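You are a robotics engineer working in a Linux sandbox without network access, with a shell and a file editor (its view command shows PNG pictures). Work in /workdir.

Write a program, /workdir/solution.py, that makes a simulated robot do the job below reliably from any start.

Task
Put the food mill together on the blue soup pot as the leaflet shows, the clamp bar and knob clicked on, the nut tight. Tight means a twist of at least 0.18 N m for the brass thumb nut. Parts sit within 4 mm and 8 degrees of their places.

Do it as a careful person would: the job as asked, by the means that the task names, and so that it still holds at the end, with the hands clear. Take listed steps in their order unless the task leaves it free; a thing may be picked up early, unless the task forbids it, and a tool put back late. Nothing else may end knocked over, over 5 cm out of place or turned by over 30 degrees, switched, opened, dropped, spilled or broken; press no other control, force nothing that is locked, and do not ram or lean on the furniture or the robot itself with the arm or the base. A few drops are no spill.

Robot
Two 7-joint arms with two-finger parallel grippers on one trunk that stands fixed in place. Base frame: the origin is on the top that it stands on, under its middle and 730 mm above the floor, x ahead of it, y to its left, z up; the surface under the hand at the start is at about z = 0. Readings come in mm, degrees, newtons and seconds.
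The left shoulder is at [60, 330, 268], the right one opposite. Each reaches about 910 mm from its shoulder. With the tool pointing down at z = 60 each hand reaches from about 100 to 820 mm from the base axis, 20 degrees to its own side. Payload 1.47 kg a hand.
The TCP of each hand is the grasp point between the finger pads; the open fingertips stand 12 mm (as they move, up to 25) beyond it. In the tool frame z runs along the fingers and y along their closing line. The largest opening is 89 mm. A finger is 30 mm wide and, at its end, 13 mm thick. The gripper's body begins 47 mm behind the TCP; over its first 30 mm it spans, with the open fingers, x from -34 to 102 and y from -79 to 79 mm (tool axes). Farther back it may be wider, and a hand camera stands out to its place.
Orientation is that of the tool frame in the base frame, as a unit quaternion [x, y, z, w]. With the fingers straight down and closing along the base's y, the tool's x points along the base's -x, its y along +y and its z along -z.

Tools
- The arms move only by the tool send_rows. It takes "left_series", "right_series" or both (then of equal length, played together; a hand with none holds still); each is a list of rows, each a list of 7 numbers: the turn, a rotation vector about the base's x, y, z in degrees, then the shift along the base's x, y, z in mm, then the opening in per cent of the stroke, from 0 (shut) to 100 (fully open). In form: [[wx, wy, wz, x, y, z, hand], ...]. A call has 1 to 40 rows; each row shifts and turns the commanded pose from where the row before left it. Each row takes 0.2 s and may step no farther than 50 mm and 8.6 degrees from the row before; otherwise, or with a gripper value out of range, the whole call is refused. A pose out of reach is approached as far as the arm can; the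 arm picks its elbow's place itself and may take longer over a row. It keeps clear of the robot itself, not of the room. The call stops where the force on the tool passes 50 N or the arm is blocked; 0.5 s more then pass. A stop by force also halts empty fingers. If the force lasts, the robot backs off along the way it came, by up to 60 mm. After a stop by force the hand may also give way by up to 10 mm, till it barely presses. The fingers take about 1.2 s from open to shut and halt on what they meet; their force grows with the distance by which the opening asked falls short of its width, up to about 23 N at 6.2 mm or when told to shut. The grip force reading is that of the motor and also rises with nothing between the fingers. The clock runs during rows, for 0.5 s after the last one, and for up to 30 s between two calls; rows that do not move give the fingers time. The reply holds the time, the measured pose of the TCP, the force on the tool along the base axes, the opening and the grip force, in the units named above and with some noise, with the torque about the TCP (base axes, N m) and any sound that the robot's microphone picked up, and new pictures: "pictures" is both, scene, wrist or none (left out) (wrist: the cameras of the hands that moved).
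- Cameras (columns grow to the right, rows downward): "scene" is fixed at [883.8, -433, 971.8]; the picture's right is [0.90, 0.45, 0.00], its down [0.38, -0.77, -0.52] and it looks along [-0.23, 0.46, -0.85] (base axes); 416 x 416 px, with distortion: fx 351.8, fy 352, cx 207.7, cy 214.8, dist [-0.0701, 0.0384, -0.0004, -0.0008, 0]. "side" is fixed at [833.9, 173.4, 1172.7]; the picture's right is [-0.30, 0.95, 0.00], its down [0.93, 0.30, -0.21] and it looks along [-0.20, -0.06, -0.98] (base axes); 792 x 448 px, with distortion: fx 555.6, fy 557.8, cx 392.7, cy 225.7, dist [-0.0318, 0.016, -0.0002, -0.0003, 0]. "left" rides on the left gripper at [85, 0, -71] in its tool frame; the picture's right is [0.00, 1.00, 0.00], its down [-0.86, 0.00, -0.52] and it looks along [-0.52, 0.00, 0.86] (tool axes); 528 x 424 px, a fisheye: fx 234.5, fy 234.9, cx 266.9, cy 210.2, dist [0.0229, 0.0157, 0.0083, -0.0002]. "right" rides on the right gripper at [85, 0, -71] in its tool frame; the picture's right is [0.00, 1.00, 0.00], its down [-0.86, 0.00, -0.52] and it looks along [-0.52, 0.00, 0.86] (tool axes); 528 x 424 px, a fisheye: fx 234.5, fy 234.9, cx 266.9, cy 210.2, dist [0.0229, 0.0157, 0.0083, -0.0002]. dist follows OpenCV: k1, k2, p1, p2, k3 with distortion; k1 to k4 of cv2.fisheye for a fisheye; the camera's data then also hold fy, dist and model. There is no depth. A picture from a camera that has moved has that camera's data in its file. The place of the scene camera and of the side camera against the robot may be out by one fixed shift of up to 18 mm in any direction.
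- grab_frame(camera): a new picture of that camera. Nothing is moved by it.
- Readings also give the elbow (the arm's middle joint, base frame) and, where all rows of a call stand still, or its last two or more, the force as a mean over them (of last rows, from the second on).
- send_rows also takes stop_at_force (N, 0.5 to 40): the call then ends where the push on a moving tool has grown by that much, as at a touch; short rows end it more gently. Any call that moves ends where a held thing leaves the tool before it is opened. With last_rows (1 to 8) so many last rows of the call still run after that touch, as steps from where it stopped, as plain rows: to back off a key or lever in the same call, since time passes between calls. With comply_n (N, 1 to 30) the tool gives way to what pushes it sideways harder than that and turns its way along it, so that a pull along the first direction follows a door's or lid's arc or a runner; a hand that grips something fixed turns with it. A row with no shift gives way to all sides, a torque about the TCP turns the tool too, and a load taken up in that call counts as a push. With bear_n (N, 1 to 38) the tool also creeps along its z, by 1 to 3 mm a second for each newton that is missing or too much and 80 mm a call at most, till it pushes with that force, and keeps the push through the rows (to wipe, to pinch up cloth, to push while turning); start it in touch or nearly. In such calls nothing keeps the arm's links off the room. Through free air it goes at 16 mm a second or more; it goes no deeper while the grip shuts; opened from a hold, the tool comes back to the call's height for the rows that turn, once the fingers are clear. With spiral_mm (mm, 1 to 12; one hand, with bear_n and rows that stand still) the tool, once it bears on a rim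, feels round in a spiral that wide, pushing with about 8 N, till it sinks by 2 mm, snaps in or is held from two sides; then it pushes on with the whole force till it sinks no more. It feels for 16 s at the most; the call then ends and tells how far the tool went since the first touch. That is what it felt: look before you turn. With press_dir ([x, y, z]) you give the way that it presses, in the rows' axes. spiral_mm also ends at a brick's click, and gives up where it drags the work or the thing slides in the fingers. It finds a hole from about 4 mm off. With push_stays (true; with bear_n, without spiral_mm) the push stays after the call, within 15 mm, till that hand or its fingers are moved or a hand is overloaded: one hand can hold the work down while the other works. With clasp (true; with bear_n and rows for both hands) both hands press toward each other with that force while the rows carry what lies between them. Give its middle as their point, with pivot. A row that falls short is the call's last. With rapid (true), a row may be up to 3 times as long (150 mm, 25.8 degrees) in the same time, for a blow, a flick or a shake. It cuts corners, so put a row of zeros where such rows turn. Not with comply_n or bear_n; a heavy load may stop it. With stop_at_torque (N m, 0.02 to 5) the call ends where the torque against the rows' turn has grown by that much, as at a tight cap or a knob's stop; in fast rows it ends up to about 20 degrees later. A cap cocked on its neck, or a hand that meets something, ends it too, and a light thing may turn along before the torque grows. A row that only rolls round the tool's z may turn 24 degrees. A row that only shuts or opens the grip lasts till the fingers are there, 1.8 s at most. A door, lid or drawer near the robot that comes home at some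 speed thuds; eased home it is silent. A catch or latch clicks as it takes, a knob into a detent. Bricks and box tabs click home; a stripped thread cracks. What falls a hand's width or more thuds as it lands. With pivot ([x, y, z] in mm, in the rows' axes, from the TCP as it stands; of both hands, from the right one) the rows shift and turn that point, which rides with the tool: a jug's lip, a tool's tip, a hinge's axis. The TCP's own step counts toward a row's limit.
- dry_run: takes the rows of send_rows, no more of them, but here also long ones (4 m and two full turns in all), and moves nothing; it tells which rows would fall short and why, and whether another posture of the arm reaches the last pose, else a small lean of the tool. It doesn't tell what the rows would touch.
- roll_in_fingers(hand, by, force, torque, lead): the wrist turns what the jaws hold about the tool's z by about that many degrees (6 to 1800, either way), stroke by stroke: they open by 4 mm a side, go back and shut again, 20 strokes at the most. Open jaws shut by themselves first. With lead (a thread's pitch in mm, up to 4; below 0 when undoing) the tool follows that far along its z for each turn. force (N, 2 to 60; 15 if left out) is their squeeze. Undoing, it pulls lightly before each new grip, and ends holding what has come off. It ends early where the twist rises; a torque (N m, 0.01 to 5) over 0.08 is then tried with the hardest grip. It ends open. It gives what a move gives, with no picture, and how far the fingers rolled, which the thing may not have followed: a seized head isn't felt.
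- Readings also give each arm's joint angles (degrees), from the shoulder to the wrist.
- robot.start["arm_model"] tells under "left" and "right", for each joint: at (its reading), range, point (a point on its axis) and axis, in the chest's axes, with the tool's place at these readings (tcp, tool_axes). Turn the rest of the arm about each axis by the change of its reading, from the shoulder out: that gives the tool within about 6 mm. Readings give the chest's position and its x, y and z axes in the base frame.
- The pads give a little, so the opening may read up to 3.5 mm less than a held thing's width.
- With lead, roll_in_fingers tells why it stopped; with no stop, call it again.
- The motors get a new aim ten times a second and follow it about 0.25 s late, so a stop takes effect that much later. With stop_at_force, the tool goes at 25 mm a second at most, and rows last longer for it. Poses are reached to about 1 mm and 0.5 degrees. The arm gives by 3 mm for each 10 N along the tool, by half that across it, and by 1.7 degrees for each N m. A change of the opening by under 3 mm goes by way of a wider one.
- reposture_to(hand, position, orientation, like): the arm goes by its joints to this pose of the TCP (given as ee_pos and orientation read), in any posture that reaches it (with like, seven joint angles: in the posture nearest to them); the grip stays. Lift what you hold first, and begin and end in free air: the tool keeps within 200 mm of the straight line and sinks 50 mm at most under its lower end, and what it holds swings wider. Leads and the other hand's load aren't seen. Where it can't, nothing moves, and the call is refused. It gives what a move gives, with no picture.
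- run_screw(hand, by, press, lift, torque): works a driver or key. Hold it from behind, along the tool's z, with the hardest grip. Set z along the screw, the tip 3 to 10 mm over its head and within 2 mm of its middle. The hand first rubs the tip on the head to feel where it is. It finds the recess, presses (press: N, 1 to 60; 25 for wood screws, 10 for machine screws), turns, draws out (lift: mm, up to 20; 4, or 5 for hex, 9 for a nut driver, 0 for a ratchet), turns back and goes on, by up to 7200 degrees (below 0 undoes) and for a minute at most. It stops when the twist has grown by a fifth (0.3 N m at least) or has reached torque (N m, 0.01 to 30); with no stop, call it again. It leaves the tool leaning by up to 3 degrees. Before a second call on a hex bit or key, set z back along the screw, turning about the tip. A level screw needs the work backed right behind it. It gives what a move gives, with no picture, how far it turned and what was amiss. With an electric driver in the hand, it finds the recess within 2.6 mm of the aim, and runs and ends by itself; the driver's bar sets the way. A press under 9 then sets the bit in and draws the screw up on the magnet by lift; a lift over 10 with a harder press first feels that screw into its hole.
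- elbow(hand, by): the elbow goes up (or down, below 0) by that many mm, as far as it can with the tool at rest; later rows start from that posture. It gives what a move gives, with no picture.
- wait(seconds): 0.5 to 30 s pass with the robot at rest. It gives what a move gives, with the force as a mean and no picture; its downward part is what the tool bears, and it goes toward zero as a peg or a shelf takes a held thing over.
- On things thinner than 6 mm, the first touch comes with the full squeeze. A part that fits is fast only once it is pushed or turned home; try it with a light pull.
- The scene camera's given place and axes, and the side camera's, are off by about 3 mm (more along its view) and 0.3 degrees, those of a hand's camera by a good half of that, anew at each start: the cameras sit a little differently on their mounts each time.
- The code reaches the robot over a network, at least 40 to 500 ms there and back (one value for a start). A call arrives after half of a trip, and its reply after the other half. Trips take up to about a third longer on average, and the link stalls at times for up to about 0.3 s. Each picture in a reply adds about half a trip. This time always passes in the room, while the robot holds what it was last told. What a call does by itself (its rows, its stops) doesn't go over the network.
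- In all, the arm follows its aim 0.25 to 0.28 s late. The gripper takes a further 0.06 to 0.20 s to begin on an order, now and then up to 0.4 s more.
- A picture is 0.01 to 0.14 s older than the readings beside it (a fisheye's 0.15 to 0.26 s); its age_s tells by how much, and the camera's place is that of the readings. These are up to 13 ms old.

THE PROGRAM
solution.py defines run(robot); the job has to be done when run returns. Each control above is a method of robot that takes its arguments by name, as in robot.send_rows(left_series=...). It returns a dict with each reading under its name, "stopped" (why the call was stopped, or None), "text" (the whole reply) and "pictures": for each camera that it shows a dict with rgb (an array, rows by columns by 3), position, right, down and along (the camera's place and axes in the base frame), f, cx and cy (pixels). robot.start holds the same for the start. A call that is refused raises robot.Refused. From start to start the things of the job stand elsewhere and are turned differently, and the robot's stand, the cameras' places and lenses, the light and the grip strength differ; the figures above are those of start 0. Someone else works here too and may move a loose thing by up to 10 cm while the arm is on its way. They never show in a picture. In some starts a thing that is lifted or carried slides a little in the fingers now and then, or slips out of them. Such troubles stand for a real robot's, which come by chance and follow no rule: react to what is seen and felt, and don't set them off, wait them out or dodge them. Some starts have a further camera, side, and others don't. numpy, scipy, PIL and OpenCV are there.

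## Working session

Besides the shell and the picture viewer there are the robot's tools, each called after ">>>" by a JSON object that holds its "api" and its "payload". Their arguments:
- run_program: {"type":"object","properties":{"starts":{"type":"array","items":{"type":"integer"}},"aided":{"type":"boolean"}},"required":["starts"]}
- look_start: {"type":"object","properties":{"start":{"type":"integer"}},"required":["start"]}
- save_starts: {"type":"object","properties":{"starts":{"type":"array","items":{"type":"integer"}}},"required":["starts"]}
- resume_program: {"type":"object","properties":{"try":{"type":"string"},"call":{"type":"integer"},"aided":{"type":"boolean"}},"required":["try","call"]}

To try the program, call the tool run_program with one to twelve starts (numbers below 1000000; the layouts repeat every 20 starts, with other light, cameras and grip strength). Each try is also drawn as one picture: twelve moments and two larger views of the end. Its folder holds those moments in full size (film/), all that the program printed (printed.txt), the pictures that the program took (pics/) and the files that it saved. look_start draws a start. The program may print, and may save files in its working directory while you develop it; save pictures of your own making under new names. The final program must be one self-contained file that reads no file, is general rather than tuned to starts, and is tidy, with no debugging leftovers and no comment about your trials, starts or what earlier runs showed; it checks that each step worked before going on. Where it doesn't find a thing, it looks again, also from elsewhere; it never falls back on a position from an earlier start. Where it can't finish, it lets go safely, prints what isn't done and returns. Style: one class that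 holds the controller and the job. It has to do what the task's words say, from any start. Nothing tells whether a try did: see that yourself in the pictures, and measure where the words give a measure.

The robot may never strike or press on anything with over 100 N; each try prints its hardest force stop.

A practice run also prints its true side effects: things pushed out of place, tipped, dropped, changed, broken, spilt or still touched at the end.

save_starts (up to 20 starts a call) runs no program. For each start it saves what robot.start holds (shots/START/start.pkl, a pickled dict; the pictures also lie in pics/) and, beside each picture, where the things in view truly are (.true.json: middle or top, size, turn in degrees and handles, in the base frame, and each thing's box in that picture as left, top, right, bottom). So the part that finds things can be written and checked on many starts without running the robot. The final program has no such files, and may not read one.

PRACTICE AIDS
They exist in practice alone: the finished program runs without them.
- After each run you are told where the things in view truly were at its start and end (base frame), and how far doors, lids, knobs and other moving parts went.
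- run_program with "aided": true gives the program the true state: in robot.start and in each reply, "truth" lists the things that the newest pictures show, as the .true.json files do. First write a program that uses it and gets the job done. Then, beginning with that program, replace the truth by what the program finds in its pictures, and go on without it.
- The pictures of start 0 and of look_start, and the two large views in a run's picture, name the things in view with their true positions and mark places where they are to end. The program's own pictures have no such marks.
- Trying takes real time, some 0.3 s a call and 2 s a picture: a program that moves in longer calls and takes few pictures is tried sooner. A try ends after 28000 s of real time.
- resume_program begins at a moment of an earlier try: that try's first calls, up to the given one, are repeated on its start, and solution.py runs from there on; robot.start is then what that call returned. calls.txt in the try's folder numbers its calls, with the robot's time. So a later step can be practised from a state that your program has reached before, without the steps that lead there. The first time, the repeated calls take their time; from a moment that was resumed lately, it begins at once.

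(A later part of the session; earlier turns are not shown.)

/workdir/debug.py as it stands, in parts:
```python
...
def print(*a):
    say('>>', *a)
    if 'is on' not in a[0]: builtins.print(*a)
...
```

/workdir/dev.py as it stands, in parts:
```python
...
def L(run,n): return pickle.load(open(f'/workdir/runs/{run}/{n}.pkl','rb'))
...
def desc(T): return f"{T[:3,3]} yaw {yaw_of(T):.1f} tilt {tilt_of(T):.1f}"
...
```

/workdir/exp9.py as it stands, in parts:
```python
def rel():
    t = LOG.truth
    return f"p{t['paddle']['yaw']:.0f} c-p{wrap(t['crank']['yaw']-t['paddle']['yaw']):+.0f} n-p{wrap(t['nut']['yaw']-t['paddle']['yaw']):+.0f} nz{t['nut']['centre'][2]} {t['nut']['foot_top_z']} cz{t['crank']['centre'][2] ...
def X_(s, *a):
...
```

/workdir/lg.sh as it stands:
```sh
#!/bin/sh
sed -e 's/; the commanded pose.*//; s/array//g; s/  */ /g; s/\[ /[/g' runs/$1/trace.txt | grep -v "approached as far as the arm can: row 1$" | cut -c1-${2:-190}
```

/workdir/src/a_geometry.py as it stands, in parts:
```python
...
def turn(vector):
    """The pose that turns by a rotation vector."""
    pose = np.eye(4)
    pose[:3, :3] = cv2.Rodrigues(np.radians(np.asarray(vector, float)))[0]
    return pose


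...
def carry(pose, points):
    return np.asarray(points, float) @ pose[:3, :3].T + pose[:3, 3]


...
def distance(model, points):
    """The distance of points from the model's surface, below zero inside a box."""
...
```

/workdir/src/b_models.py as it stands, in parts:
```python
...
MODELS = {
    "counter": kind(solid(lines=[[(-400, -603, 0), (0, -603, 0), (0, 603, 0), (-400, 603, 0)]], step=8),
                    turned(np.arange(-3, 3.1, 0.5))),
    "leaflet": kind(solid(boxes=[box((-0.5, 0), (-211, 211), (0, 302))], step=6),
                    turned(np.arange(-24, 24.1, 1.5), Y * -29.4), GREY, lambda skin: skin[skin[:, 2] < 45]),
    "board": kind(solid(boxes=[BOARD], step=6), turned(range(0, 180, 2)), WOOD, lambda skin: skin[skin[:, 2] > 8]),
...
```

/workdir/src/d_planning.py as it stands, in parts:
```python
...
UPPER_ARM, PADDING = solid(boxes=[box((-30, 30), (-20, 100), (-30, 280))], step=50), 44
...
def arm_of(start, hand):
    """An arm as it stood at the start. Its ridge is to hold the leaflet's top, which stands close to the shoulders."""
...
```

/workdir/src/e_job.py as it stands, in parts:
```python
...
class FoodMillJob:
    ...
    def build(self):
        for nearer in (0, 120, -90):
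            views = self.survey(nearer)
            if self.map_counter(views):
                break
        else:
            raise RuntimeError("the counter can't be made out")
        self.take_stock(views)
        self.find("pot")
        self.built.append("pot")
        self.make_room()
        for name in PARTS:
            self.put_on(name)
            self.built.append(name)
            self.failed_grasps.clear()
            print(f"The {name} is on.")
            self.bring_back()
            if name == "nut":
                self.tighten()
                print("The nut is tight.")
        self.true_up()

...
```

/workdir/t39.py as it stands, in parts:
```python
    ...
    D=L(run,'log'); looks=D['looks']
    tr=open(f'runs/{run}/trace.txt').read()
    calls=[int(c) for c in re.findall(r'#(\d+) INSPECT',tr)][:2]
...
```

```bash
cd /workdir && grep -n "pop" -B6 -A3 runs/031_start20/trace.txt | cut -c1-330; sed -n 420,432p runs/031_start20/calls.txt; cat > t46.py <<'E'
from dev import *
import os
for d in sorted(glob.glob('runs/0[123]*')):
    run=os.path.basename(d)
    if run<'017' or not os.path.exists(d+'/log.pkl'): continue
    D=L(run,'log'); ls=[l for l in D['looks'] if 'knob' in l['built'] and l['truth']]
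    if not ls: continue
    t=ls[-1]['truth']
    tr=open(d+'/trace.txt').read().split('nut is tight')[-1].split('knob is on')[0].split('\n')
    ev=[x.split(' ',2)[2].strip()[:75] for x in tr if ('guarded' in x and 'part' in x) or 'heard' in x][-4:]
    print(run,'knob',t['knob']['centre'][2],t['knob']['foot_top_z'],t['knob']['tilt'],'crank',t['crank']['foot_top_z'],'bar',t['bar']['foot_top_z'], [e.replace('guarded','').replace('left','').split('part')[0][:48] for e in ev])
E
python3 t46.py
```

```text
141-984s #420   measure crank True [0.51, 0.3, 0.27] [462.2 177.3 164.2] y-96.8 t0.1 [err [-0.4  0.2 -0.9] y-97 t0]
142-992s #424     guarded False left [ 0.6 -0.3  4.5] F [-0.8, -0.8, 0.5] part [455.5 115.4 169.8] y44.7 t0.1
143-992s #424 lower True [455.5 115.4 169.8] y44.7 t0.1 aim [454.9 115.7 169.3] y45.0 t0.1
144-994s #425     guarded False left [ 0.3  0.3 10.1] F [0.2, -1.5, 1.2] part [455.9 115.9 169.9] y44.8 t0.5
145-996s #426    ! heard: snap
146-996s #426     guarded True left [ 0.5 -0.2  9.6] F [-1.8, -2.8, 12.3] part [456.4 115.9 169.5] y44.8 t0.8
147:998s #427    ! heard: pop
148-1005s #432   track True [0.53] [0. 0. 0.] [err [-0.6 -0.7 -0.6] y-173 t0]
149-1005s #432 SITS knob True [0.75, 0.75] [456.  116.4 170.3] y45.0 t0.5 off [1.2 0.7 1. ] [err [-0.1  0.5 -0.8] y149 t0]
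150-1005s #432 >> The knob is on.
420 984.2 s send_rows
421 986.4 s send_rows
422 987.8 s send_rows
423 988.7 s send_rows
424 992.1 s send_rows
425 994.0 s send_rows
426 996.0 s send_rows
427 997.9 s send_rows
428 999.5 s send_rows
429 1001.7 s send_rows
430 1002.6 s send_rows
431 1004.3 s send_rows
432 1005.2 s send_rows
018_start1 knob 189.0 [170.0, 208.0] 0 crank [165.0, 195.0] bar [131.0, 162.0] [' False  [ 0.  -0.5 28.2] F [0.5, 1.1, 0.2] ', ' False  [ 0.5  0.9 28.1] F [0.3, 0.0, 0.9] ', '! heard: snap', ' False  [ 0.4 -0.6  2.9] F [0.6, 1.0, -1.5] ']
018_start18 knob 189.0 [170.0, 208.0] 0 crank [165.0, 195.0] bar [131.0, 162.0] [' True  [1.7 1.8 3.5] F [0.4, 0.3, 2.7] ', '! heard: snap', ' False  [-0.5  0.1  9.1] F [0.8, 0.1, 0.9] ']
018_start5 knob 189.0 [170.0, 208.0] 0 crank [165.0, 195.0] bar [131.0, 162.0] ['! heard: snap', ' False  [ 0.2 -0.7  4.2] F [-0.4, -0.5, 0.1] ']
019_start10 knob 189.0 [170.0, 208.0] 0 crank [165.0, 195.0] bar [131.0, 162.0] ['! heard: snap', ' False  [-0.3  0.4  4.3] F [-0.1, -0.5, 0.6] ']
019_start6 knob 189.0 [170.0, 208.0] 0 crank [165.0, 195.0] bar [131.0, 162.0] [' False  [-0.1 -0.7 29.4] F [-0.4, -0.3, 0.6] ', ' False  [ 0.5 -0.2 29.1] F [-0.5, -0.5, -0.5] ', '! heard: snap', ' False  [0.3 0.6 4.5] F [-0.6, 0.6, 1.7] ']
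019_start7 knob 189.0 [170.0, 208.0] 0 crank [165.0, 195.0] bar [131.0, 162.0] ['! heard: snap', ' False  [-0.4  0.3  5.2] F [-0.4, 0.6, -1.8] ']Traceback (most recent call last):
  File "/workdir/t46.py", line 6, in <module>
    D=L(run,'log'); ls=[l for l in D['looks'] if 'knob' in l['built'] and l['truth']]
                                   ~^^^^^^^^^
TypeError: list indices must be integers or slices, not str
```

```bash
cd /workdir && sed -i "s/D=L(run,'log'); ls=/D=L(run,'log')\n    if not isinstance(D,dict): continue\n    ls=/" t46.py && python3 t46.py | tail -n +7; for r in 022_start2 023_start11 024_start6 030_start14 031_start21 031_start23 031_start24 031_start29 031_start20; do echo $r; ./lg.sh $r 140 | awk '/APPROACH bar/{f=1} /bar is on/{f=0} f' | grep -E "guarded|heard" | tail -4; done
```

```text
022_start19 knob 189.0 [170.0, 208.0] 0 crank [165.0, 195.0] bar [131.0, 162.0] ['! heard: snap', ' False  [-0.2  0.3  3.1] F [0.2, -0.6, 0.5] ']
022_start2 knob 189.0 [170.0, 208.0] 0 crank [165.0, 195.0] bar [131.0, 162.0] ['! heard: snap', ' False  [-0.1  0.2  3.7] F [-0.7, -0.1, 0.8] ']
022_start6 knob 189.0 [170.0, 208.0] 0 crank [165.0, 195.0] bar [131.0, 162.0] [' False  [ 0.2  0.  29.1] F [-0.4, 0.4, 1.4] ', ' False  [-0.2 -0.2 29. ] F [0.4, -0.3, 0.7] ', '! heard: snap', ' False  [ 0.1 -0.4  4. ] F [0.1, -0.2, 0.9] ']
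022_start7 knob 189.0 [170.0, 208.0] 0 crank [165.0, 195.0] bar [131.0, 162.0] ['! heard: snap', ' False  [ 1.1 -0.1  2.8] F [0.1, -0.9, -0.1] ']
023_start11 knob 189.0 [170.0, 208.0] 0 crank [165.0, 195.0] bar [131.0, 162.0] ['! heard: snap', ' False  [-0.1 -0.1  3.8] F [-1.1, 0.6, 0.3] ']
023_start12 knob 189.0 [170.0, 208.0] 0 crank [165.0, 195.0] bar [131.0, 162.0] ['! heard: snap', ' False  [-0.4  0.4  4.3] F [-0.6, -0.7, -1.2] ']
023_start13 knob 189.0 [170.0, 208.0] 0 crank [165.0, 195.0] bar [131.0, 162.0] ['! heard: snap', ' False  [ 0.2 -0.4  8.9] F [-0.3, -0.8, 0.9] ']
023_start14 knob 189.0 [170.0, 208.0] 0 crank [165.0, 195.0] bar [131.0, 162.0] ['! heard: snap', ' False  [ 0.8 -0.3  3.6] F [-0.5, -0.6, 0.4] ']
023_start15 knob 189.0 [170.0, 208.0] 0 crank [165.0, 195.0] bar [131.0, 162.0] ['! heard: snap', ' False  [ 0.6 -0.2  4.1] F [0.1, 0.6, 0.4] ']
023_start17 knob 189.0 [170.0, 208.0] 0 crank [165.0, 195.0] bar [131.0, 162.0] ['! heard: snap', ' False  [0.4 0.  3.7] F [-0.2, 0.5, 0.3] ']
024_start12 knob 189.0 [170.0, 208.0] 0 crank [165.0, 195.0] bar [131.0, 162.0] ['! heard: snap', ' False  [ 1.  -0.6  3.9] F [-0.2, 1.1, 0.1] ']
024_start16 knob 189.0 [170.0, 208.0] 0 crank [165.0, 195.0] bar [131.0, 162.0] [' False  [ 0.1  0.5 30.5] F [-0.8, -0.4, -0.2] ', ' False  [-0.3  0.1 30.4] F [0.2, -0.5, 1.0] ', '! heard: snap', ' False  [-0.6  0.6  5.3] F [0.7, 1.3, -1.2] ']
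024_start17 knob 189.0 [169.0, 208.0] 0 crank [165.0, 195.0] bar [131.0, 162.0] ['! heard: snap', ' False  [1.  0.2 3.8] F [0.5, 0.3, 0.0] ']
024_start6 knob 189.0 [170.0, 208.0] 0 crank [165.0, 195.0] bar [131.0, 162.0] [' False  [ 0.3  0.6 30.7] F [0.2, -0.4, 0.3] ', ' False  [-0.2 -0.4 30.8] F [-0.9, 0.3, 0.0] ', '! heard: snap', ' False  [ 0.2 -1.1  5.9] F [0.3, -1.2, 0.5] ']
030_start14 knob 189.0 [170.0, 208.0] 0 crank [165.0, 195.0] bar [131.0, 162.0] [' False  [-0.4  0.8 26.2] F [0.1, 0.0, -0.4] ', '! heard: snap', ' False  [ 0.  -0.2  3.4] F [0.5, 0.0, 0.2] ']
030_start6 knob 189.0 [170.0, 208.0] 0 crank [165.0, 195.0] bar [131.0, 162.0] [' False  [ 0.8 -0.5 10. ] F [0.0, 0.6, 0.7] ', '! heard: snap', ' False  [0.3 0.3 4.4] F [0.4, 0.0, 0.5] ']
031_start20 knob 190.0 [171.0, 209.0] 0 crank [165.0, 195.0] bar [131.0, 162.0] [' False  [ 0.3  0.3 10.1] F [0.2, -1.5, 1.2] ', '! heard: snap', ' True  [ 0.5 -0.2  9.6] F [-1.8, -2.8, 12.3] ', '! heard: pop']
031_start21 knob 189.0 [170.0, 208.0] 0 crank [165.0, 195.0] bar [131.0, 162.0] [' False  [ 0.5  0.4 26.9] F [-0.1, 0.2, -0.2] ', ' False  [ 0.4 -0.3 28.2] F [-0.8, 0.7, 0.8] ', '! heard: snap', ' False  [-0.5  0.1  3.4] F [-0.2, 0.8, 1.5] ']
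031_start23 knob 189.0 [170.0, 208.0] 0 crank [165.0, 195.0] bar [131.0, 162.0] ['! heard: snap', ' False  [-0.7  0.8  3.9] F [-1.2, 0.5, -0.2] ']
031_start24 knob 189.0 [170.0, 208.0] 0 crank [165.0, 195.0] bar [131.0, 162.0] ['! heard: snap', ' False  [-0.4 -0.1  4. ] F [0.3, 0.1, -0.6] ']
031_start29 knob 189.0 [170.0, 208.0] 0 crank [165.0, 195.0] bar [131.0, 162.0] ['! heard: snap', ' False  [ 0.1 -0.1  3.7] F [1.5, 0.8, 0.1] ']
022_start2
343s #174 ! heard: snap
343s #174 guarded False left [-0. -0.6 3.2] F [-0.8, 0.7, -0.7] part [499.6 -75. 129.7] y14.5 t0.8
023_start11
481s #209 guarded False left [-0. 0. 4.9] F [0.4, -0.5, 0.6] part [566.2 69.5 131.3] y-15.0 t0.3
482s #210 ! heard: snap
482s #210 guarded False left [0.1 0.1 8.8] F [0.3, -0.1, 0.0] part [566.3 69.6 130.1] y-15.1 t0.3
024_start6
388s #179 guarded False left [-0.1 0.5 10.4] F [0.4, 0.6, 0.5] part [671. -32.3 154.9] y29.5 t0.7
397s #185 guarded False left [0. -0.1 4.2] F [0.0, 0.3, 1.1] part [672.8 -30.2 131.1] y29.4 t0.0
399s #186 ! heard: snap
399s #186 guarded False left [-0.2 0. 9.1] F [0.7, -1.0, -0.3] part [672.6 -30.2 130.2] y29.4 t0.1
030_start14
424s #217 ! heard: snap
424s #217 guarded False left [0.9 -0.8 4.1] F [-0.4, 0.5, 0.3] part [616.8 70.8 130.9] y16.4 t0.3
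031_start21
399s #172 guarded False left [0.1 -0.2 5.5] F [-0.5, 1.2, 1.4] part [526.9 -1.5 131.8] y-165.5 t0.1
402s #173 ! heard: snap
402s #173 guarded False left [0.7 0.1 7. ] F [-1.5, 0.3, 0.6] part [527.8 -1.7 128.8] y-165.6 t0.8
031_start23
464s #209 ! heard: snap
464s #209 guarded False left [0.3 0.1 3.2] F [-1.2, 1.1, -0.6] part [482.1 -31.7 129.3] y17.1 t0.5
031_start24
367s #180 ! heard: snap
367s #180 guarded False left [0.3 -0.3 3.4] F [0.3, 0.3, -1.2] part [515.2 -76.5 129.8] y-165.1 t0.4
031_start29
347s #173 ! heard: snap
347s #173 guarded False left [0.3 -0.2 3.3] F [-0.2, 0.9, -1.3] part [592.2 23.2 130. ] y165.4 t0.2
031_start20
369s #180 ! heard: snap
369s #180 guarded False left [-0.2 -0.1 3.2] F [0.5, -0.5, -1.4] part [457.6 177.6 129.8] y177.1 t0.2
```

```bash
cd /workdir && grep -h "commanded" runs/*/trace.txt runs/*/printed.txt | cut -d'!' -f2 | sed 's/[0-9.]\+/N/g' | sort | uniq -c | sort -rn | head -8 | cut -c1-400; grep -h "guarded True" runs/0[23]*/trace.txt | awk -F'F \\[' '{split($2,a,"[],]"); if (a[3]+0>4) print}' | cut -c1-170 | head -20
```

```text
     57  stopped in row N (right hand): the force on the tool changed by as much as was asked; the commanded pose now lies on the row's line, as far along as the tool got
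     27  stopped in row N (left hand): the force on the tool changed by as much as was asked; the commanded pose now lies on the row's line, as far along as the tool got
     21  stopped in row N (right hand): the torque grew by the amount asked; the commanded pose is now the measured one
     11  stopped in row N (left hand): the torque grew by the amount asked; the commanded pose is now the measured one
      7  stopped in row N (left hand): the held thing left the tool; the commanded pose is now the measured one
      6 STOP stopped in row N (left hand): the arm was blocked (upper arm on something outside); the commanded pose is now the measured one
      4  stopped in row N (right hand): the held thing left the tool; the commanded pose is now the measured one
      3 Ns #N   sweep N N N yaw N tq -N stopped in row N (left hand): the torque grew by the amount asked; the commanded pose is now the measured one p-N c-p+N n-p+N ctN ptN
392s #175     guarded True left [-2.1  5.6  3.5] F [-7.1, 3.3, 5.1] None
996s #426     guarded True left [ 0.5 -0.2  9.6] F [-1.8, -2.8, 12.3] part [456.4 115.9 169.5] y44.8 t0.8
```

```bash
cd /workdir && cat > t47.py <<'E'
from dev import *
run=sys.argv[1]; D=L(run,'log')
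st=pickle.load(open('shots/4/start.pkl','rb'))
arm=arm_of(st,'left'); leaf=carry(D['fixtures'][0],MODELS['leaflet'].points); arm.ridge=leaf[leaf[:,2]>190]
print(desc(D['fixtures'][0]), arm.shoulder, 'top corner', leaf[np.argmax(leaf[:,2]+leaf[:,1])], [l['truth']['leaflet'] for l in D['looks'] if 'leaflet' in l['truth']][::25])
def dist(j1,j2):
    ridge = carry(turn(Y * -j2) @ turn(Z * arm.side * j1), arm.ridge - arm.shoulder) * (1, -arm.side, 1)
    d=distance(UPPER_ARM, ridge); return d.min(), ridge[d.argmin()]
for j2 in (25,30,35,40,45,50,55,60):
    print(j2,[f'{dist(j1,j2)[0]:.0f}' for j1 in range(-30,71,10)])
for j in ((28,27),(43,31),(37,40),(37,50),(52,39),(45,50)): print(j,dist(*j))
for l in D['looks']:
    if 150<l['call']<170: print(l['call'],desc(l['tool']))
E
python3 t47.py 031_start24; grep -h "leant" -B3 -A3 runs/024_start6/trace.txt runs/024_start12/trace.txt | cut -c1-200 | head -50
```

```text
[298.22  55.49   2.55] yaw 13.8 tilt 29.4 [ 60.1 330.1 267.9] top corner [103.56 224.82 265.53] [{'name': 'leaflet', 'centre': [205.0, 33.0, 133.0], 'size': [420.0, 193.0, 265.0], 'yaw': 104.0, 'tilt': 0, 'foot_top_z': [0.0, 265.0]}, {'name': 'leaflet', 'centre': [205.0, 33.0, 133.0], 'size': [420.0, 193.0, 265.0], 'yaw': 104.0, 'tilt': 0, 'foot_top_z': [0.0, 265.0]}, {'name': 'leaflet', 'centre': [205.0, 33.0, 133.0], 'size': [420.0, 193.0, 265.0], 'yaw': 104.0, 'tilt': 0, 'foot_top_z': [0.0, 265.0]}, {'name': 'leaflet', 'centre': [205.0, 33.0, 133.0], 'size': [420.0, 193.0, 265.0], 'yaw': 104.0, 'tilt': 0, 'foot_top_z': [0.0, 265.0]}]
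25 ['13', '14', '11', '12', '26', '41', '53', '63', '69', '73', '74']
30 ['13', '14', '11', '10', '24', '38', '49', '59', '65', '69', '70']
35 ['13', '14', '11', '9', '21', '34', '45', '54', '60', '64', '65']
40 ['13', '14', '11', '7', '18', '30', '41', '49', '55', '58', '59']
45 ['13', '14', '11', '6', '15', '26', '36', '43', '48', '52', '52']
50 ['13', '14', '11', '5', '11', '21', '30', '37', '42', '44', '45']
55 ['13', '14', '11', '5', '7', '16', '24', '30', '34', '37', '37']
60 ['13', '14', '11', '5', '3', '10', '17', '23', '26', '29', '29']
(28, 27) (np.float64(49.30509632210952), array([79.31, 72.55, 37.75]))
(43, 31) (np.float64(60.01042966145269), array([90.01, 47.36, 51.32]))
(37, 40) (np.float64(46.647941220329656), array([76.65, 57.92, 61.22]))
(37, 50) (np.float64(34.853002331658786), array([64.85, 57.92, 73.6 ]))
(52, 39) (np.float64(56.75878852983146), array([86.76, 30.57, 67.2 ]))
(45, 50) (np.float64(39.42140458341083), array([69.42, 43.71, 79.04]))
154 [684.6 246.9  88.9] yaw -109.3 tilt 172.3
161 [692.8 245.   63.9] yaw 84.8 tilt 176.4
168 [502.6  -9.8 243. ] yaw -157.4 tilt 178.8
592s #278   track True [0.5] [0. 0. 0.] [err [ 0.   0.5 -0.6] y-112 t0]
592s #278   measure nut True [0.61] [671.  -31.8 185.2] y150.0 t0.4 [err [-0.1  0.2  0. ] y47 t0]
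653s #285    ! right hand out of reach, approached as far as the arm can: row 4 (row 4: the arm is stretched; short by 6.0 mm and 0.0 degrees)
653s #285    ! the right upper arm leant on something, up to 26 N
653s #285 turn_nut 720 None holder F [0.2, -0.2, 1.1]
655s #286    ! the right upper arm leant on something, up to 26 N
656s #287    ! the right upper arm leant on something, up to 24 N
658s #288    ! the right upper arm leant on something, up to 22 N
659s #289     steer right 4 [ 24.  60.   8.  21.  -7. 100.   1.] -> [27. 59. -5. 24.  4. 98. -1.]
672s #297   track True [0.49] [0. 0. 0.] [err [ 0.   0.5 -0.6] y-112 t0]
672s #297   measure nut True [0.61] [671.6 -31.7 183.2] y150.1 t0.2 [err [-0.5  0.3  0. ] y53 t0]
--
389s #162     steer left 2 [ 28.  29. -17.  97.  10.  56. -79.] -> [ 40.  32. -32.  97.  20.  57. -85.]
392s #164 search bar 0.78  [694.5 199.7  -1.5] y93.9 t0.0 [err [ 0.5 -0.3 -2.4] y94 t0]
392s #164 APPROACH bar left final=True cost 10.3 w26.6 gap 42.6 grip [-0.   0.  34.9] pitch 0 goalyaw 164 j [ 31  46 -28  78  23  62 -87]
403s #168    ! the left upper arm leant on something, up to 6 N
405s #169    ! the left upper arm leant on something, up to 6 N
406s #170    ! the left upper arm leant on something, up to 6 N
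408s #171   grip True moved(tool) [-0.2 -1.7  1.1] [ 1.5 -0.   0. ] [0.8, 0.79, 0.78, 0.79] gap 27.0 [err [ 0.4  0.7 -1.5] y94 t0]
408s #171 pick_up True gap 27.0
419s #176   grip True moved(tool) [ 0.2  0.3 -0. ] [-1.   0.1  0.1] [0.84, 0.83, 0.83, 0.83] gap 27.0 [err [ 0.1  0.2 -1.4] y164 t2]
```

```bash
cd /workdir; ls; wc -l src/*; cat mk.sh; cat ed.py
```

```text
cal.pkl
cal2.pkl
cal3.pkl
cam.py
debug.py
dev.py
e1.py
e10.py
e11.py
e12.py
e13.py
e14.py
e15.py
e16.py
e2.py
e3.py
e4.py
e5.py
e6.py
e7.py
e8.py
e9.py
ed.py
ev.sh
exp.py
exp1.py
exp10.py
exp11.py
exp2.py
exp3.py
exp4.py
exp5.py
exp6.py
exp7.py
exp8.py
exp9.py
lg.sh
lib0.py
lib1.py
mk.sh
old
pics
runs
sheet.py
shots
solution.py
src
start0
t1.py
t10.py
t11.py
t12.py
t13.py
t14.py
t15.py
t16.py
t17.py
t18.py
t19.py
t2.py
t20.py
t21.py
t22.py
t23.py
t24.py
t25.py
t26.py
t27.py
t28.py
t29.py
t3.py
t30.py
t31.py
t32.py
t33.py
t34.py
t35.py
t36.py
t37.py
t38.py
t39.py
t4.py
t40.py
t41.py
t42.py
t43.py
t44.py
t45.py
t46.py
t47.py
t5.py
t6.py
t7.py
t8.py
t9.py
trace.txt
v
worlds
  246 src/a_geometry.py
   89 src/b_models.py
  277 src/c_vision.py
  339 src/d_planning.py
  932 src/e_job.py
 1883 total
cat src/*.py $1 > solution.py
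def sub(f,a,b):
    import glob
    f=glob.glob(f'/workdir/src/{f}_*.py')[0]
    s=open(f).read(); assert s.count(a)==1,(f,a,s.count(a)); open(f,'w').write(s.replace(a,b))
```

```bash
cd /workdir; cat src/e_job.py | head -500
```

```text
# ------------------------------------------------------------------------------------------ job

FLAT, FREE, STANDING = (8, 8, 0.01, 0.01, 0.01, 3), (6, 6, 6, 12, 12, 12), (2, 2, 2, 0.01, 0.01, 3)
FAINT, GLIMPSED, SEEN = 0.18, 0.25, 0.35
SURVEY = (((570, 130), (470, -400)), ((470, 290), (570, -230)), ((570, 450), (470, -60)))
CLICKING = ("bar", "knob")
BAR_SEAT, NUT_SEAT = shift(z=60.2), shift(z=14.2)
LEEWAY = {"hopper": 9, "bar": 5, "knob": 5, "spring": 33}
TWIST, LEAST_TWIST, THREAD, STROKE, NUT_DOWN, FORK = 0.35, 0.25, 1.0, 165, 181.5, 12
POT_PLAY, SHAFT_PLAY = 4.5, 1.5


class FoodMillJob:
    """Drives the two arms and builds the mill. A step that can't be done raises RuntimeError."""

    def __init__(self, robot):
        self.robot, self.reading = robot, robot.start
        self.arms = {hand: arm_of(robot.start, hand) for hand in HANDS}
        self.aims = {hand: self.tool(hand) for hand in HANDS}
        self.opening = dict.fromkeys(HANDS, 100.0)
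        self.sounds = []
        self.mounts, self.chromas = {}, {}
        self.counter, self.wall, self.fixtures = None, math.inf, []
        self.poses, self.false_sightings, self.failed_grasps = {}, [], []
        self.hopper_costs, self.pot_place = [], None
        self.load, self.crank_holder = None, None
        self.built, self.nut_tight = [], False

    # ---- the arms

    def tool(self, hand):
        pose = shift(*self.reading[f"{hand}_ee_pos"])
        pose[:3, :3] = Rotation.from_quat(self.reading[f"{hand}_orientation"]).as_matrix()
        return pose

    def gap(self, hand):
        return self.reading[f"{hand}_finger_gap"]

    def joints(self, hand):
        return np.array(self.reading[f"{hand}_joint angles"])

    def bones(self, hand):
        return skeleton(self.arms[hand], self.joints(hand)).bones

    def reach(self, hand, point):
        return math.dist(self.arms[hand].shoulder[:2], point[:2])

    def note(self, reply):
        """Keep a reply's readings and sounds; tells whether the call ran to its end."""
        self.reading = reply
        self.sounds += re.findall(r"heard: (.*)", reply["text"])
        return not reply["stopped"]

    def follow(self, paths, step=20, **options):
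        """Move hands through their lists of poses; tells whether they got to the end.

        The joints stop a little off their aim at random, so only half of a small miss is made good by the next move.
        """
        series = {hand: rows_through([self.aims[hand], *poses], step) for hand, poses in paths.items()}
        count = max(1, *map(len, series.values()))
        series = {f"{hand}_series": [[*row, self.opening[hand]] for row in rows + [[0] * 6] * (count - len(rows))]
                  for hand, rows in series.items()}
        done = all(self.note(self.robot.send_rows(**{key: rows[i:i + 40] for key, rows in series.items()}, **options))
                   for i in range(0, count, 40))
        for hand, poses in paths.items():
            tool = self.tool(hand)
            if not done or apart(tool, [self.aims[hand], *poses][-1]) > 3.5:
                self.aims[hand] = tool
            elif poses:
                self.aims[hand] = midway(poses[-1], tool)
        return done

    def move(self, hand, pose, step=20, **options):
        return self.follow({hand: [pose]}, step, **options)

    def set_gap(self, hand, gap):
        self.opening[hand] = float(min(100, gap / 0.89))
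        self.follow({hand: []})

    def steer_elbow(self, hand, poses):
        """With the tool at rest, swing an elbow to where the arm gets through the coming poses clear of everything."""
        aim = self.aims[hand]
        steps = elbow_swing(self.arms[hand], self.joints(hand), [aim, *poses], self.heights(), self.bones(OTHER[hand]))
        with contextlib.suppress(self.robot.Refused):
            for angles in steps:
                done = self.note(self.robot.reposture_to(hand=hand, position=aim[:3, 3].tolist(), like=angles.tolist(),
                                                         orientation=Rotation.from_matrix(aim[:3, :3]).as_quat().tolist()))
                self.aims[hand] = self.tool(hand)
                if not done:
                    return

    def outline(self, hand):
        """Points of the gripper and its load in the tool's frame."""
        gap = 2 * round(max(self.gap(hand), self.opening[hand] * 0.89) / 2)
        points = [gripper(gap, gap).skin]
        if self.load and self.load.hand == hand:
            points.append(carry(inverse(self.load.grip), thinned(MODELS[self.load.name].skin, 600)))
        return np.vstack(points)

    def travel(self, hand, goal, raised=False, onward=()):
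        """Go to a pose over everything in the way; with raised, end as far above it as that takes.

        The elbow is steered to suit a short advance from there, and the onward poses after that.
        """
        arm, points, step = self.arms[hand], self.outline(hand), 20 if self.load else 32
        heights, onward = widened(self.heights(), 16) + 14, [goal @ shift(z=50), *onward]
        if raised:
            goal = lifted(arm, goal, points, heights)
        if apart(self.tool(hand), goal) > 130:
            heights = np.maximum(heights, terrain(self.things(*self.built)).max() + 14)
            if self.crank_holder:
                holder = np.vstack([self.bones(OTHER[hand]), carry(self.tool(OTHER[hand]), between(Z * -132, Z * -72, 20))])
                heights = np.maximum(heights, widened(terrain([(SimpleNamespace(skin=holder), shift(z=110))]), 80))
        for _ in range(2):
            poses = route(arm, self.aims[hand], arm.side * self.joints(hand)[6], goal, points, heights, step)
            legs = np.array_split(poses, math.ceil(len(poses) * step / 180))
            for leg in legs:
                self.steer_elbow(hand, [*leg[::-2][::-1], *(onward if leg is legs[-1] else ())])
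                before = self.aims[hand]
                if not self.follow({hand: list(leg)}, 1.4 * step):
                    break
            else:
                return
            if self.load and not self.holds():
                return
            self.move(hand, before, 12)
            heights = widened(heights, 10) + 30
        raise RuntimeError(f"the {hand} arm's way is blocked")

    def park(self, hand):
        """Take a hand to its own side of the counter."""
        side = HANDS[hand]
        home = level((420, self.counter[1, 3] + 420 * side, 340), 90 * side) @ DOWN
        if apart(self.tool(hand), home) > 20:
            self.opening[hand] = 100.0
            self.travel(hand, home)

    # ---- the cameras

    def shots(self, hands):
        self.follow({hand: [] for hand in hands}, pictures="wrist")
        return [(hand, self.reading["pictures"][hand], self.tool(hand), self.gap(hand)) for hand in hands]

    def view_of(self, hand, picture, tool, gap):
        return add_colours(make_view(picture, tool, self.mounts[hand], gap), self.chromas[hand])

    def look(self, hand):
        view = self.view_of(*self.shots([hand])[0])
        if self.crank_holder:
            view.covers.append((gripper(FORK, FORK), self.tool(self.crank_holder)))
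        return view

    def look_from(self, hand, *poses):
        """Views from these poses, each swung about the point before the fingers as far as the arm needs."""
        views, arm, heights = [], self.arms[hand], self.heights()
        for pose in poses:
            point = carry(pose, Z * 70)
            swung = {angle: shift(*point) @ turn(unit(np.cross(Z, arm.shoulder - point)) * angle) @ shift(*-point) @ pose
                     for angle in (0, 8, 16, 26, 38, -10, -20, -32)}
            angle = min(swung, key=lambda angle: min(strain(arm, swung[angle], 0, heights), 50) + abs(angle) / 5)
            self.travel(hand, swung[angle], raised=True)
            views.append(self.look(hand))
        return views

    def calibrate(self, shots):
        for hand in HANDS:
            own = [shot[1:] for shot in shots if shot[0] == hand]
            self.mounts[hand] = find_mount([picture for picture, _, _ in own])
            self.chromas[hand] = counter_chroma([make_view(picture, tool, self.mounts[hand], gap)
                                                 for picture, tool, gap in own])

    def survey(self, nearer=0):
        """Views of the whole counter from both hands, from places that are nearer to the robot by so much."""
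        if self.counter is not None:
            for hand in HANDS:
                self.park(hand)
        shots = self.shots(HANDS)
        for places in SURVEY:
            goals = {hand: level((x - nearer, y, 290 + nearer / 3), 90 * side) @ DOWN
                     for (hand, side), (x, y) in zip(HANDS.items(), places)}
            for hand, goal in goals.items():
                self.steer_elbow(hand, [midway(self.aims[hand], goal), goal])
            self.follow({hand: [goal] for hand, goal in goals.items()}, 48)
            shots += self.shots(HANDS)
        if not self.mounts:
            self.calibrate(shots)
        return [self.view_of(*shot) for shot in shots]

    def over_mill(self, height=235):
        """Views into the mill from three sides."""
        over = carry(self.poses["pot"], Z * height)
        hand = min(HANDS, key=lambda hand: self.reach(hand, over))
        self.park(OTHER[hand])
        self.opening[hand] = 100.0
        return self.look_from(hand, *[level(over, heading(over - self.arms[hand].shoulder) + yaw) @ DOWN @ shift(-25)
                                      for yaw in (75, 180, 285)])

    def beside(self, hand, tool, offset):
        """The tool pose moved along its closing line, to the side that suits the arm."""
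        heights = self.heights()

        def cost(share):
            pose = tool @ shift(y=offset * share)
            return (min(strain(self.arms[hand], pose, 0, heights), 50) + apart(pose, self.tool(hand)) / 300
                    - min(headroom(heights, carry(pose, self.outline(hand))), 20) / 10 - 30 * abs(share))
        return tool @ shift(y=offset * min((1, -1, 0.5, -0.5, 0), key=cost))

    # ---- what is where

    def things(self, *without):
        held = self.load.name if self.load else None
        return [(MODELS[name], pose) for name, pose in self.poses.items() if name != held and name not in without]

    def heights(self, *without):
        return terrain(self.fixtures + self.things(*without), self.wall)

    def on_counter(self, points, margin):
        x, y, _ = carry(inverse(self.counter), points).T
        return (x < -margin) & (abs(y) < 603 - margin)

    def map_counter(self, views):
        """Find the counter, the leaflet and the boards; tells whether all were there."""
        def match(name, window, floor=0):
            model = MODELS[name]
            return refine(model, guesses(model, views, window, floor, self.fixtures[:1], 5), views, FLAT, self.fixtures[:1])

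        self.fixtures = []
        counter, score = match("counter", ((420, 640), (-300, 300)))
        if score < GLIMPSED:
            return False
        front, middle = counter[:2, 3]
        for name, window, floor in (("leaflet", ((60, 380), (-400, 450)), 2.3), ("board", ((200, front), (middle, middle + 600)), 0),
                                    ("board", ((200, front), (middle - 600, middle)), 0)):
            pose, score = match(name, window, floor)
            if score < GLIMPSED:
                return False
            self.fixtures.append((MODELS[name], pose))
        ways = [board @ turn(Z * yaw) for _, board in self.fixtures[1:] for yaw in (0, 180)]
        self.fixtures.append((MODELS["fittings"], refine(MODELS["fittings"], ways, views, (1, 1, 0.1, 0.01, 0.01, 0.1))[0]))
        self.counter, self.wall = counter, middle + 585
        leaflet = carry(self.fixtures[0][1], MODELS["leaflet"].points)
        for arm in self.arms.values():
            arm.ridge = leaflet[leaflet[:, 2] > 190]
        return True

    def search(self, name, views, around=None, floor=4):
        """Look for a thing that lies at a floor's height, near a point or all over the counter; gives its pose and score."""
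        model, others = MODELS[name], self.fixtures[:1] + self.things(name)
        front, middle = self.counter[:2, 3]
        window = ((150, front + 20), (middle - 603, middle + 603)) if around is None else [(at - 135, at + 135) for at in around[:2]]
        false = [(model, pose) for other, pose in self.false_sightings if other == name][:-1]
        taken = terrain([(thing, shift(z=20) @ pose) for thing, pose in self.things(name, *self.built) + false])

        def free(points):
            return self.on_counter(points, -5) & (taken[cells(points)] == 0)

        def plausible(pose):
            skin = carry(pose, model.skin)
            on_mill = self.built and np.linalg.norm(skin.mean(axis=0)[:2] - self.poses["pot"][:2, 3]) < 85
            return free(skin).mean() > 0.55 and -9 < skin[:, 2].min() < (190 if on_mill else 24)

        poses = guesses(model, views, window, floor, others, 10, free) + ([self.poses[name]] if name in self.poses else [])
        if floor > 50:
            poses.append(self.seat(name, self.yaws(name)[0]))
        pose, score = refine(model, poses, views, FREE, others, plausible)
        if score and name == "knob":
            other_way = refine(model, [pose @ END_FOR_END[name]], views, FREE, others, plausible)
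            pose, score = other_way if other_way[1] > score else (pose, score)
        if score and name == "spring":
            pose = self.settle_spring(pose if tilt_of(pose) < 90 else pose @ END_FOR_END[name], views, others)
        elif score and tilt_of(pose) < 14:
            upright, upright_score = refine(model, [levelled(pose, model.middle)], views, STANDING, others)
            pose = upright if upright_score > 0.93 * score else pose
        return pose, score

    def settle_spring(self, pose, views, others):
        """The coils mislead a free fit: fit a spring that is near enough to it as standing or lying flat on its floor."""
        model, tilt = MODELS["spring"], 90 * round(tilt_of(pose) / 90)
        middle = carry(pose, model.middle)
        flat = level(middle, heading(pose[:3, 2])) @ turn(Y * tilt) @ shift(*-model.middle)
        floor = terrain(self.fixtures)[cells(middle[None])][0]
        sink = carry(flat, model.skin)[:, 2].min() - floor + (0.5 if tilt else 0)
        if abs(tilt_of(pose) - tilt) > 16 or sink > 6:
            return pose
        sight = views[-1].eye - middle
        flat = shift(*(-sink / sight[2] * sight)) @ flat
        return fit_edges(model, flat, views, (2, 2, 0.1, 0.01, 0.01, 3), (3, 2, 2), others)[0]

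    def take_stock(self, views):
        """Find all that isn't built yet on the counter; gives the scores."""
        scores = {}
        for name in ("pot", "hopper", "disc", "paddle", "bar", "knob", "nut", "crank", "spring"):
            if name not in self.built:
                pose, scores[name] = self.search(name, views)
                if scores[name] > GLIMPSED:
                    self.poses[name] = level((*pose[:2, 3], 0)) if name == "pot" else pose
        return scores

    def find(self, name):
        """Look over the counter and into the mill, again and from elsewhere, until a thing is found."""
        for nearer in (0, 120, -90):
            if name in self.poses:
                return
            views = self.survey(nearer)
            if self.built:
                self.track(views)
            best = max(self.take_stock(views)[name], GLIMPSED)
            if self.built and best < 0.55:
                views += self.over_mill()
                self.track(views)
                for floor in (4, 76, 92, 144):
                    pose, score = self.search(name, views, self.poses["pot"][:3, 3], floor)
                    if score > best:
                        self.poses[name], best = pose, score
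        if name not in self.poses:
            raise RuntimeError(f"the {name} is nowhere to be seen")

    def track(self, views):
        """Bring the poses of the mill as built so far up to date; tells whether it was found.

        The hopper hides the pot, which is taken to stay put where the hopper has only slid a little.
        """
        large = [name for name in self.built if name in ("hopper", "bar")] or ["pot"]
        motion, score = fit_together([(MODELS[name], self.poses[name]) for name in large], views,
                                     (4, 4, 0.3, 0.05, 0.05, 3), (10, 5, 3, 2))
        if score < GLIMPSED:
            model, known = MODELS[large[0]], self.poses[large[0]]
            window = [(at - 135, at + 135) for at in carry(known, model.middle)[:2]]
            pose, score = refine(model, guesses(model, views, window, known[2, 3], (), 5), views, FLAT)
            if score < GLIMPSED:
                return False
            motion = pose @ inverse(known)
        pot = self.poses["pot"]
        for name in self.built:
            self.poses[name] = motion @ self.poses[name]
        if "hopper" in self.built and apart(pot, self.poses["pot"]) < 9:
            self.poses["pot"] = pot
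        return True

    def follow_pot(self):
        """A hopper that has slid by more than its play in the pot has dragged the pot along."""
        slid = (self.poses["hopper"] - self.poses["pot"])[:3, 3] * (1, 1, 0)
        self.poses["pot"] = shift(*unit(slid) * max(np.linalg.norm(slid) - POT_PLAY, 0)) @ self.poses["pot"]

    def measure(self, name, views):
        """Measure closely how a part that is built in stands; the crank is of one piece with a tight nut."""
        piece = {name: shift(), "nut": NUT_SEAT} if name == "crank" and self.nut_tight else {name: shift()}
        lean = {"paddle": 0.8, "crank": 0.3 if self.nut_tight else 3, "nut": 2}.get(name, 0.3)
        spread, fits = (1.5, 1.5, 3 if name == "nut" else 0.7, lean, lean, 0.1 if name == "paddle" else 3), []
        for yaw in (0, 6, -6) if name == "crank" else (0,):
            start = levelled(self.poses[name], MODELS[name].middle) @ turn(Z * yaw)
            motion, score = fit_together([(MODELS[each], start @ seat) for each, seat in piece.items()], views, spread,
                                         (5, 3, 2, 2), self.things(*piece))
            fits.append((motion @ start, score))
        pose, score = max(fits, key=lambda fit: fit[1])
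        if score > GLIMPSED:
            self.poses.update({each: pose @ seat for each, seat in piece.items()})
            if name == "paddle":
                self.measure_blade(views)
        return score > GLIMPSED

    def measure_blade(self, views):
        """The paddle is nearly round, so its yaw is taken from the two ends of its blade."""
        paddle = self.poses["paddle"]
        fits = [fit_edges(BLADE_ENDS, paddle @ turn(Z * yaw), views, (0.3, 0.3, 0.3, 0.1, 0.1, 3), (3, 2, 2), self.things(), paddle)
                for yaw in range(-12, 13, 3)]
        pose, score = max(fits, key=lambda fit: fit[1] - askew(fit[0], paddle) / 100)
        if score > GLIMPSED:
            self.poses["paddle"] = paddle @ turn(Z * wrap(yaw_of(pose) - yaw_of(paddle)))

    def seat(self, name, yaw):
        """Where a part belongs on the mill, turned to a yaw."""
        pose = self.poses[PARTS[name].base] @ PARTS[name].seat
        pose[2, 3] = seat_height(name)
        return pose @ turn(Z * (yaw - yaw_of(pose)))

    def yaws(self, name):
        """The yaws that the leaflet allows a part."""
        if name == "bar":
            return [yaw_of(self.poses["hopper"]) + half for half in (0, 180)]
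        if name == "paddle":
            return [yaw_of(self.poses["hopper"]) - 90]
        return [yaw_of(self.poses["paddle"])] if name == "crank" else AROUND

    def nearest_seat(self, name, pose):
        return self.seat(name, min(self.yaws(name), key=lambda yaw: abs(wrap(yaw - yaw_of(pose)))))

    def in_place(self, name):
        error = inverse(self.nearest_seat(name, self.poses[name])) @ self.poses[name]
        return (math.hypot(*error[:2, 3]) < 5 and abs(error[2, 3]) < 3.5 and tilt_of(error) < 7
                and (name in ROUND or name == "hopper" or abs(yaw_of(error)) < 7))

    def goals(self, name):
        """The poses in which a part may be let go on the mill, each with a cost.

        The hopper's yaw has to suit the tightening of the nut, and keep its handle away from over the other parts.
        """
        seats = [self.seat(name, yaw) for yaw in self.yaws(name)]
        if name == "spring":
            return [(drop / 8, seat @ shift(z=drop)) for drop in (12, 26, 40) for seat in seats]
        if name != "hopper":
            return [(0, seat) for seat in seats]
        if not self.hopper_costs:
            heights = terrain(self.fixtures, self.wall)
            wide = widened(heights, 30)
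            waiting = np.array([carry(pose, model.middle)[:2] for model, pose in self.things("pot", name)]).reshape(-1, 2)
            for seat in seats:
                handle = carry(seat, MODELS[name].patch)
                cost = 2 * plan_tightening(seat @ shift(z=93.7) @ turn(Z * -90), self.arms, heights, wide).cost
                cost += np.sum(np.maximum(75 - cdist(waiting, handle[:, :2]).min(axis=1), 0) ** 2) / 100
                self.hopper_costs.append(cost if headroom(wide, handle) > 10 else math.inf)
        return list(zip(self.hopper_costs, seats))

    def resting_places(self, name):
        """Flat places in easy reach and away from tall things, where a part may be put down for a new grasp."""
        heights, model = self.heights(name), MODELS[name]
        square = np.ones((2 * int((np.linalg.norm(model.skin[:, :2], axis=1).max() + 25) / CELL) + 1,) * 2, np.uint8)
        high, low = cv2.dilate(heights, square), cv2.erode(heights, square)
        grid = np.stack(np.meshgrid(np.arange(360, 680, 20.0), np.arange(-400, 500, 20.0), 0), axis=-1).reshape(-1, 3)
        grid[:, 2] = high[cells(grid)]
        free = [at for at in grid[(grid[:, 2] < 10) & (grid[:, 2] - low[cells(grid)] < 1)] if self.on_counter(at, 70)]
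        room = CELL * cv2.distanceTransform((heights < 50).astype(np.uint8), cv2.DIST_L2, 3)

        def cost(at):
            return abs(min(self.reach(hand, at) for hand in HANDS) - 470) - 2 * min(room[cells(at[None])][0], 200)

        places = []
        for at in sorted(free, key=cost):
            if len(places) < 4 and all(np.linalg.norm(at - other) > 120 for other in places):
                places.append(at)
        return [[level(at, yaw) for yaw in AROUND[::3]] for at in places]

    # ---- picking a part up

    def best_move(self, name, pose, goals, rise, hands=HANDS, heights=None):
        arms = {hand: (self.arms[hand], self.tool(hand)) for hand in hands}
        heights = self.heights(name) if heights is None else heights
        poses = [pose, pose @ END_FOR_END[name]] if name == "spring" else [pose]
        return min((plan_move(name, squared(name, pose), goals, rise, arms, heights, self.failed_grasps) for pose in poses),
                   key=lambda plan: plan.cost)

    def plan(self, name, hands=HANDS, direct=False, rough=False):
        """A grasp that takes a part to its place on the mill or, unless direct, to where it can be grasped better; or None.

        A part whose turn hasn't come is only laid elsewhere. With rough, only the arms' reach counts.
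        """
        due = list(PARTS).index(name) < len(self.built)
        pose, goals, rise = self.poses[name], self.goals(name) if due else [], PARTS[name].gates[0]
        move_to = functools.partial(self.best_move, name, pose, hands=hands, heights=self.heights(name) - 500 * rough)
        plan = move_to(goals, rise)
        final = plan.cost < math.inf
        if not final and not direct:
            places = self.resting_places(name)
            plan = move_to([(rank, at) for rank, place in enumerate(places) for at in place], 40)
            lying = shift(z=0.5) @ marks(MODELS[name], squared(name, pose))[0]
            for place in places:
                turns = [at @ lying for at in place]
                if plan.cost == math.inf and move_to([(0, at) for at in turns], 40).cost < math.inf:
                    plan = move_to([(self.best_move(name, at, goals, rise).cost if due else 0, at) for at in turns], 40)
        plan.final = final
        return plan if plan.cost < math.inf else None

    def approach(self, name):
        """Look at a part closely from two places over it; gives the grasp for it as it truly lies, or None."""
        plan, lookers = self.plan(name) or self.plan(name, rough=True), set()
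        for _ in range(3):
            if not plan:
                raise RuntimeError(f"there is no way to grasp the {name}")
            hand, grasp, model = plan.hand, plan.pose @ plan.grip, MODELS[name]
            self.park(OTHER[hand])
            self.opening[hand] = 100.0
            views = self.look_from(hand, self.beside(hand, grasp @ shift(z=-90), 70), grasp @ shift(z=-55))
            expected = carry(self.poses[name], model.middle)
            pose, score = self.search(name, views, expected, max(4, carry(self.poses[name], model.skin)[:, 2].min() - 8))
            moved = np.linalg.norm(carry(pose, model.middle) - expected) if score else math.inf
            if score < (GLIMPSED if moved < 10 else SEEN):
                self.false_sightings.append((name, self.poses.pop(name)))
                return None
            self.poses[name] = grounded(model, pose)
            lookers.add(hand)
            plan = self.plan(name, [hand], direct=len(lookers) == 1) or self.plan(name)
            if plan and plan.hand == hand and moved < 25:
                return plan
        return None

    def holds(self):
        return abs(self.gap(self.load.hand) - self.load.width) < 4

    def held_pose(self):
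        return self.tool(self.load.hand) @ inverse(self.load.grip)

    def measure_grip(self, view):
        """Find how the load lies in the fingers; tells whether it is there and fit to be placed."""
        load, model = self.load, MODELS[self.load.name]
        expected = view.tool @ inverse(load.grip)
        frame = level(carry(view.tool, (0, 0, 12)), heading(view.tool[:3, 1]) - 90)
        slips, spread, trust = [shift(), shift(z=-5), turn(Y * 8), turn(Y * -8)], (0.8, 0.4, 2.5, 1.5, 3, 3), 0.04
        if load.name == "spring":
```

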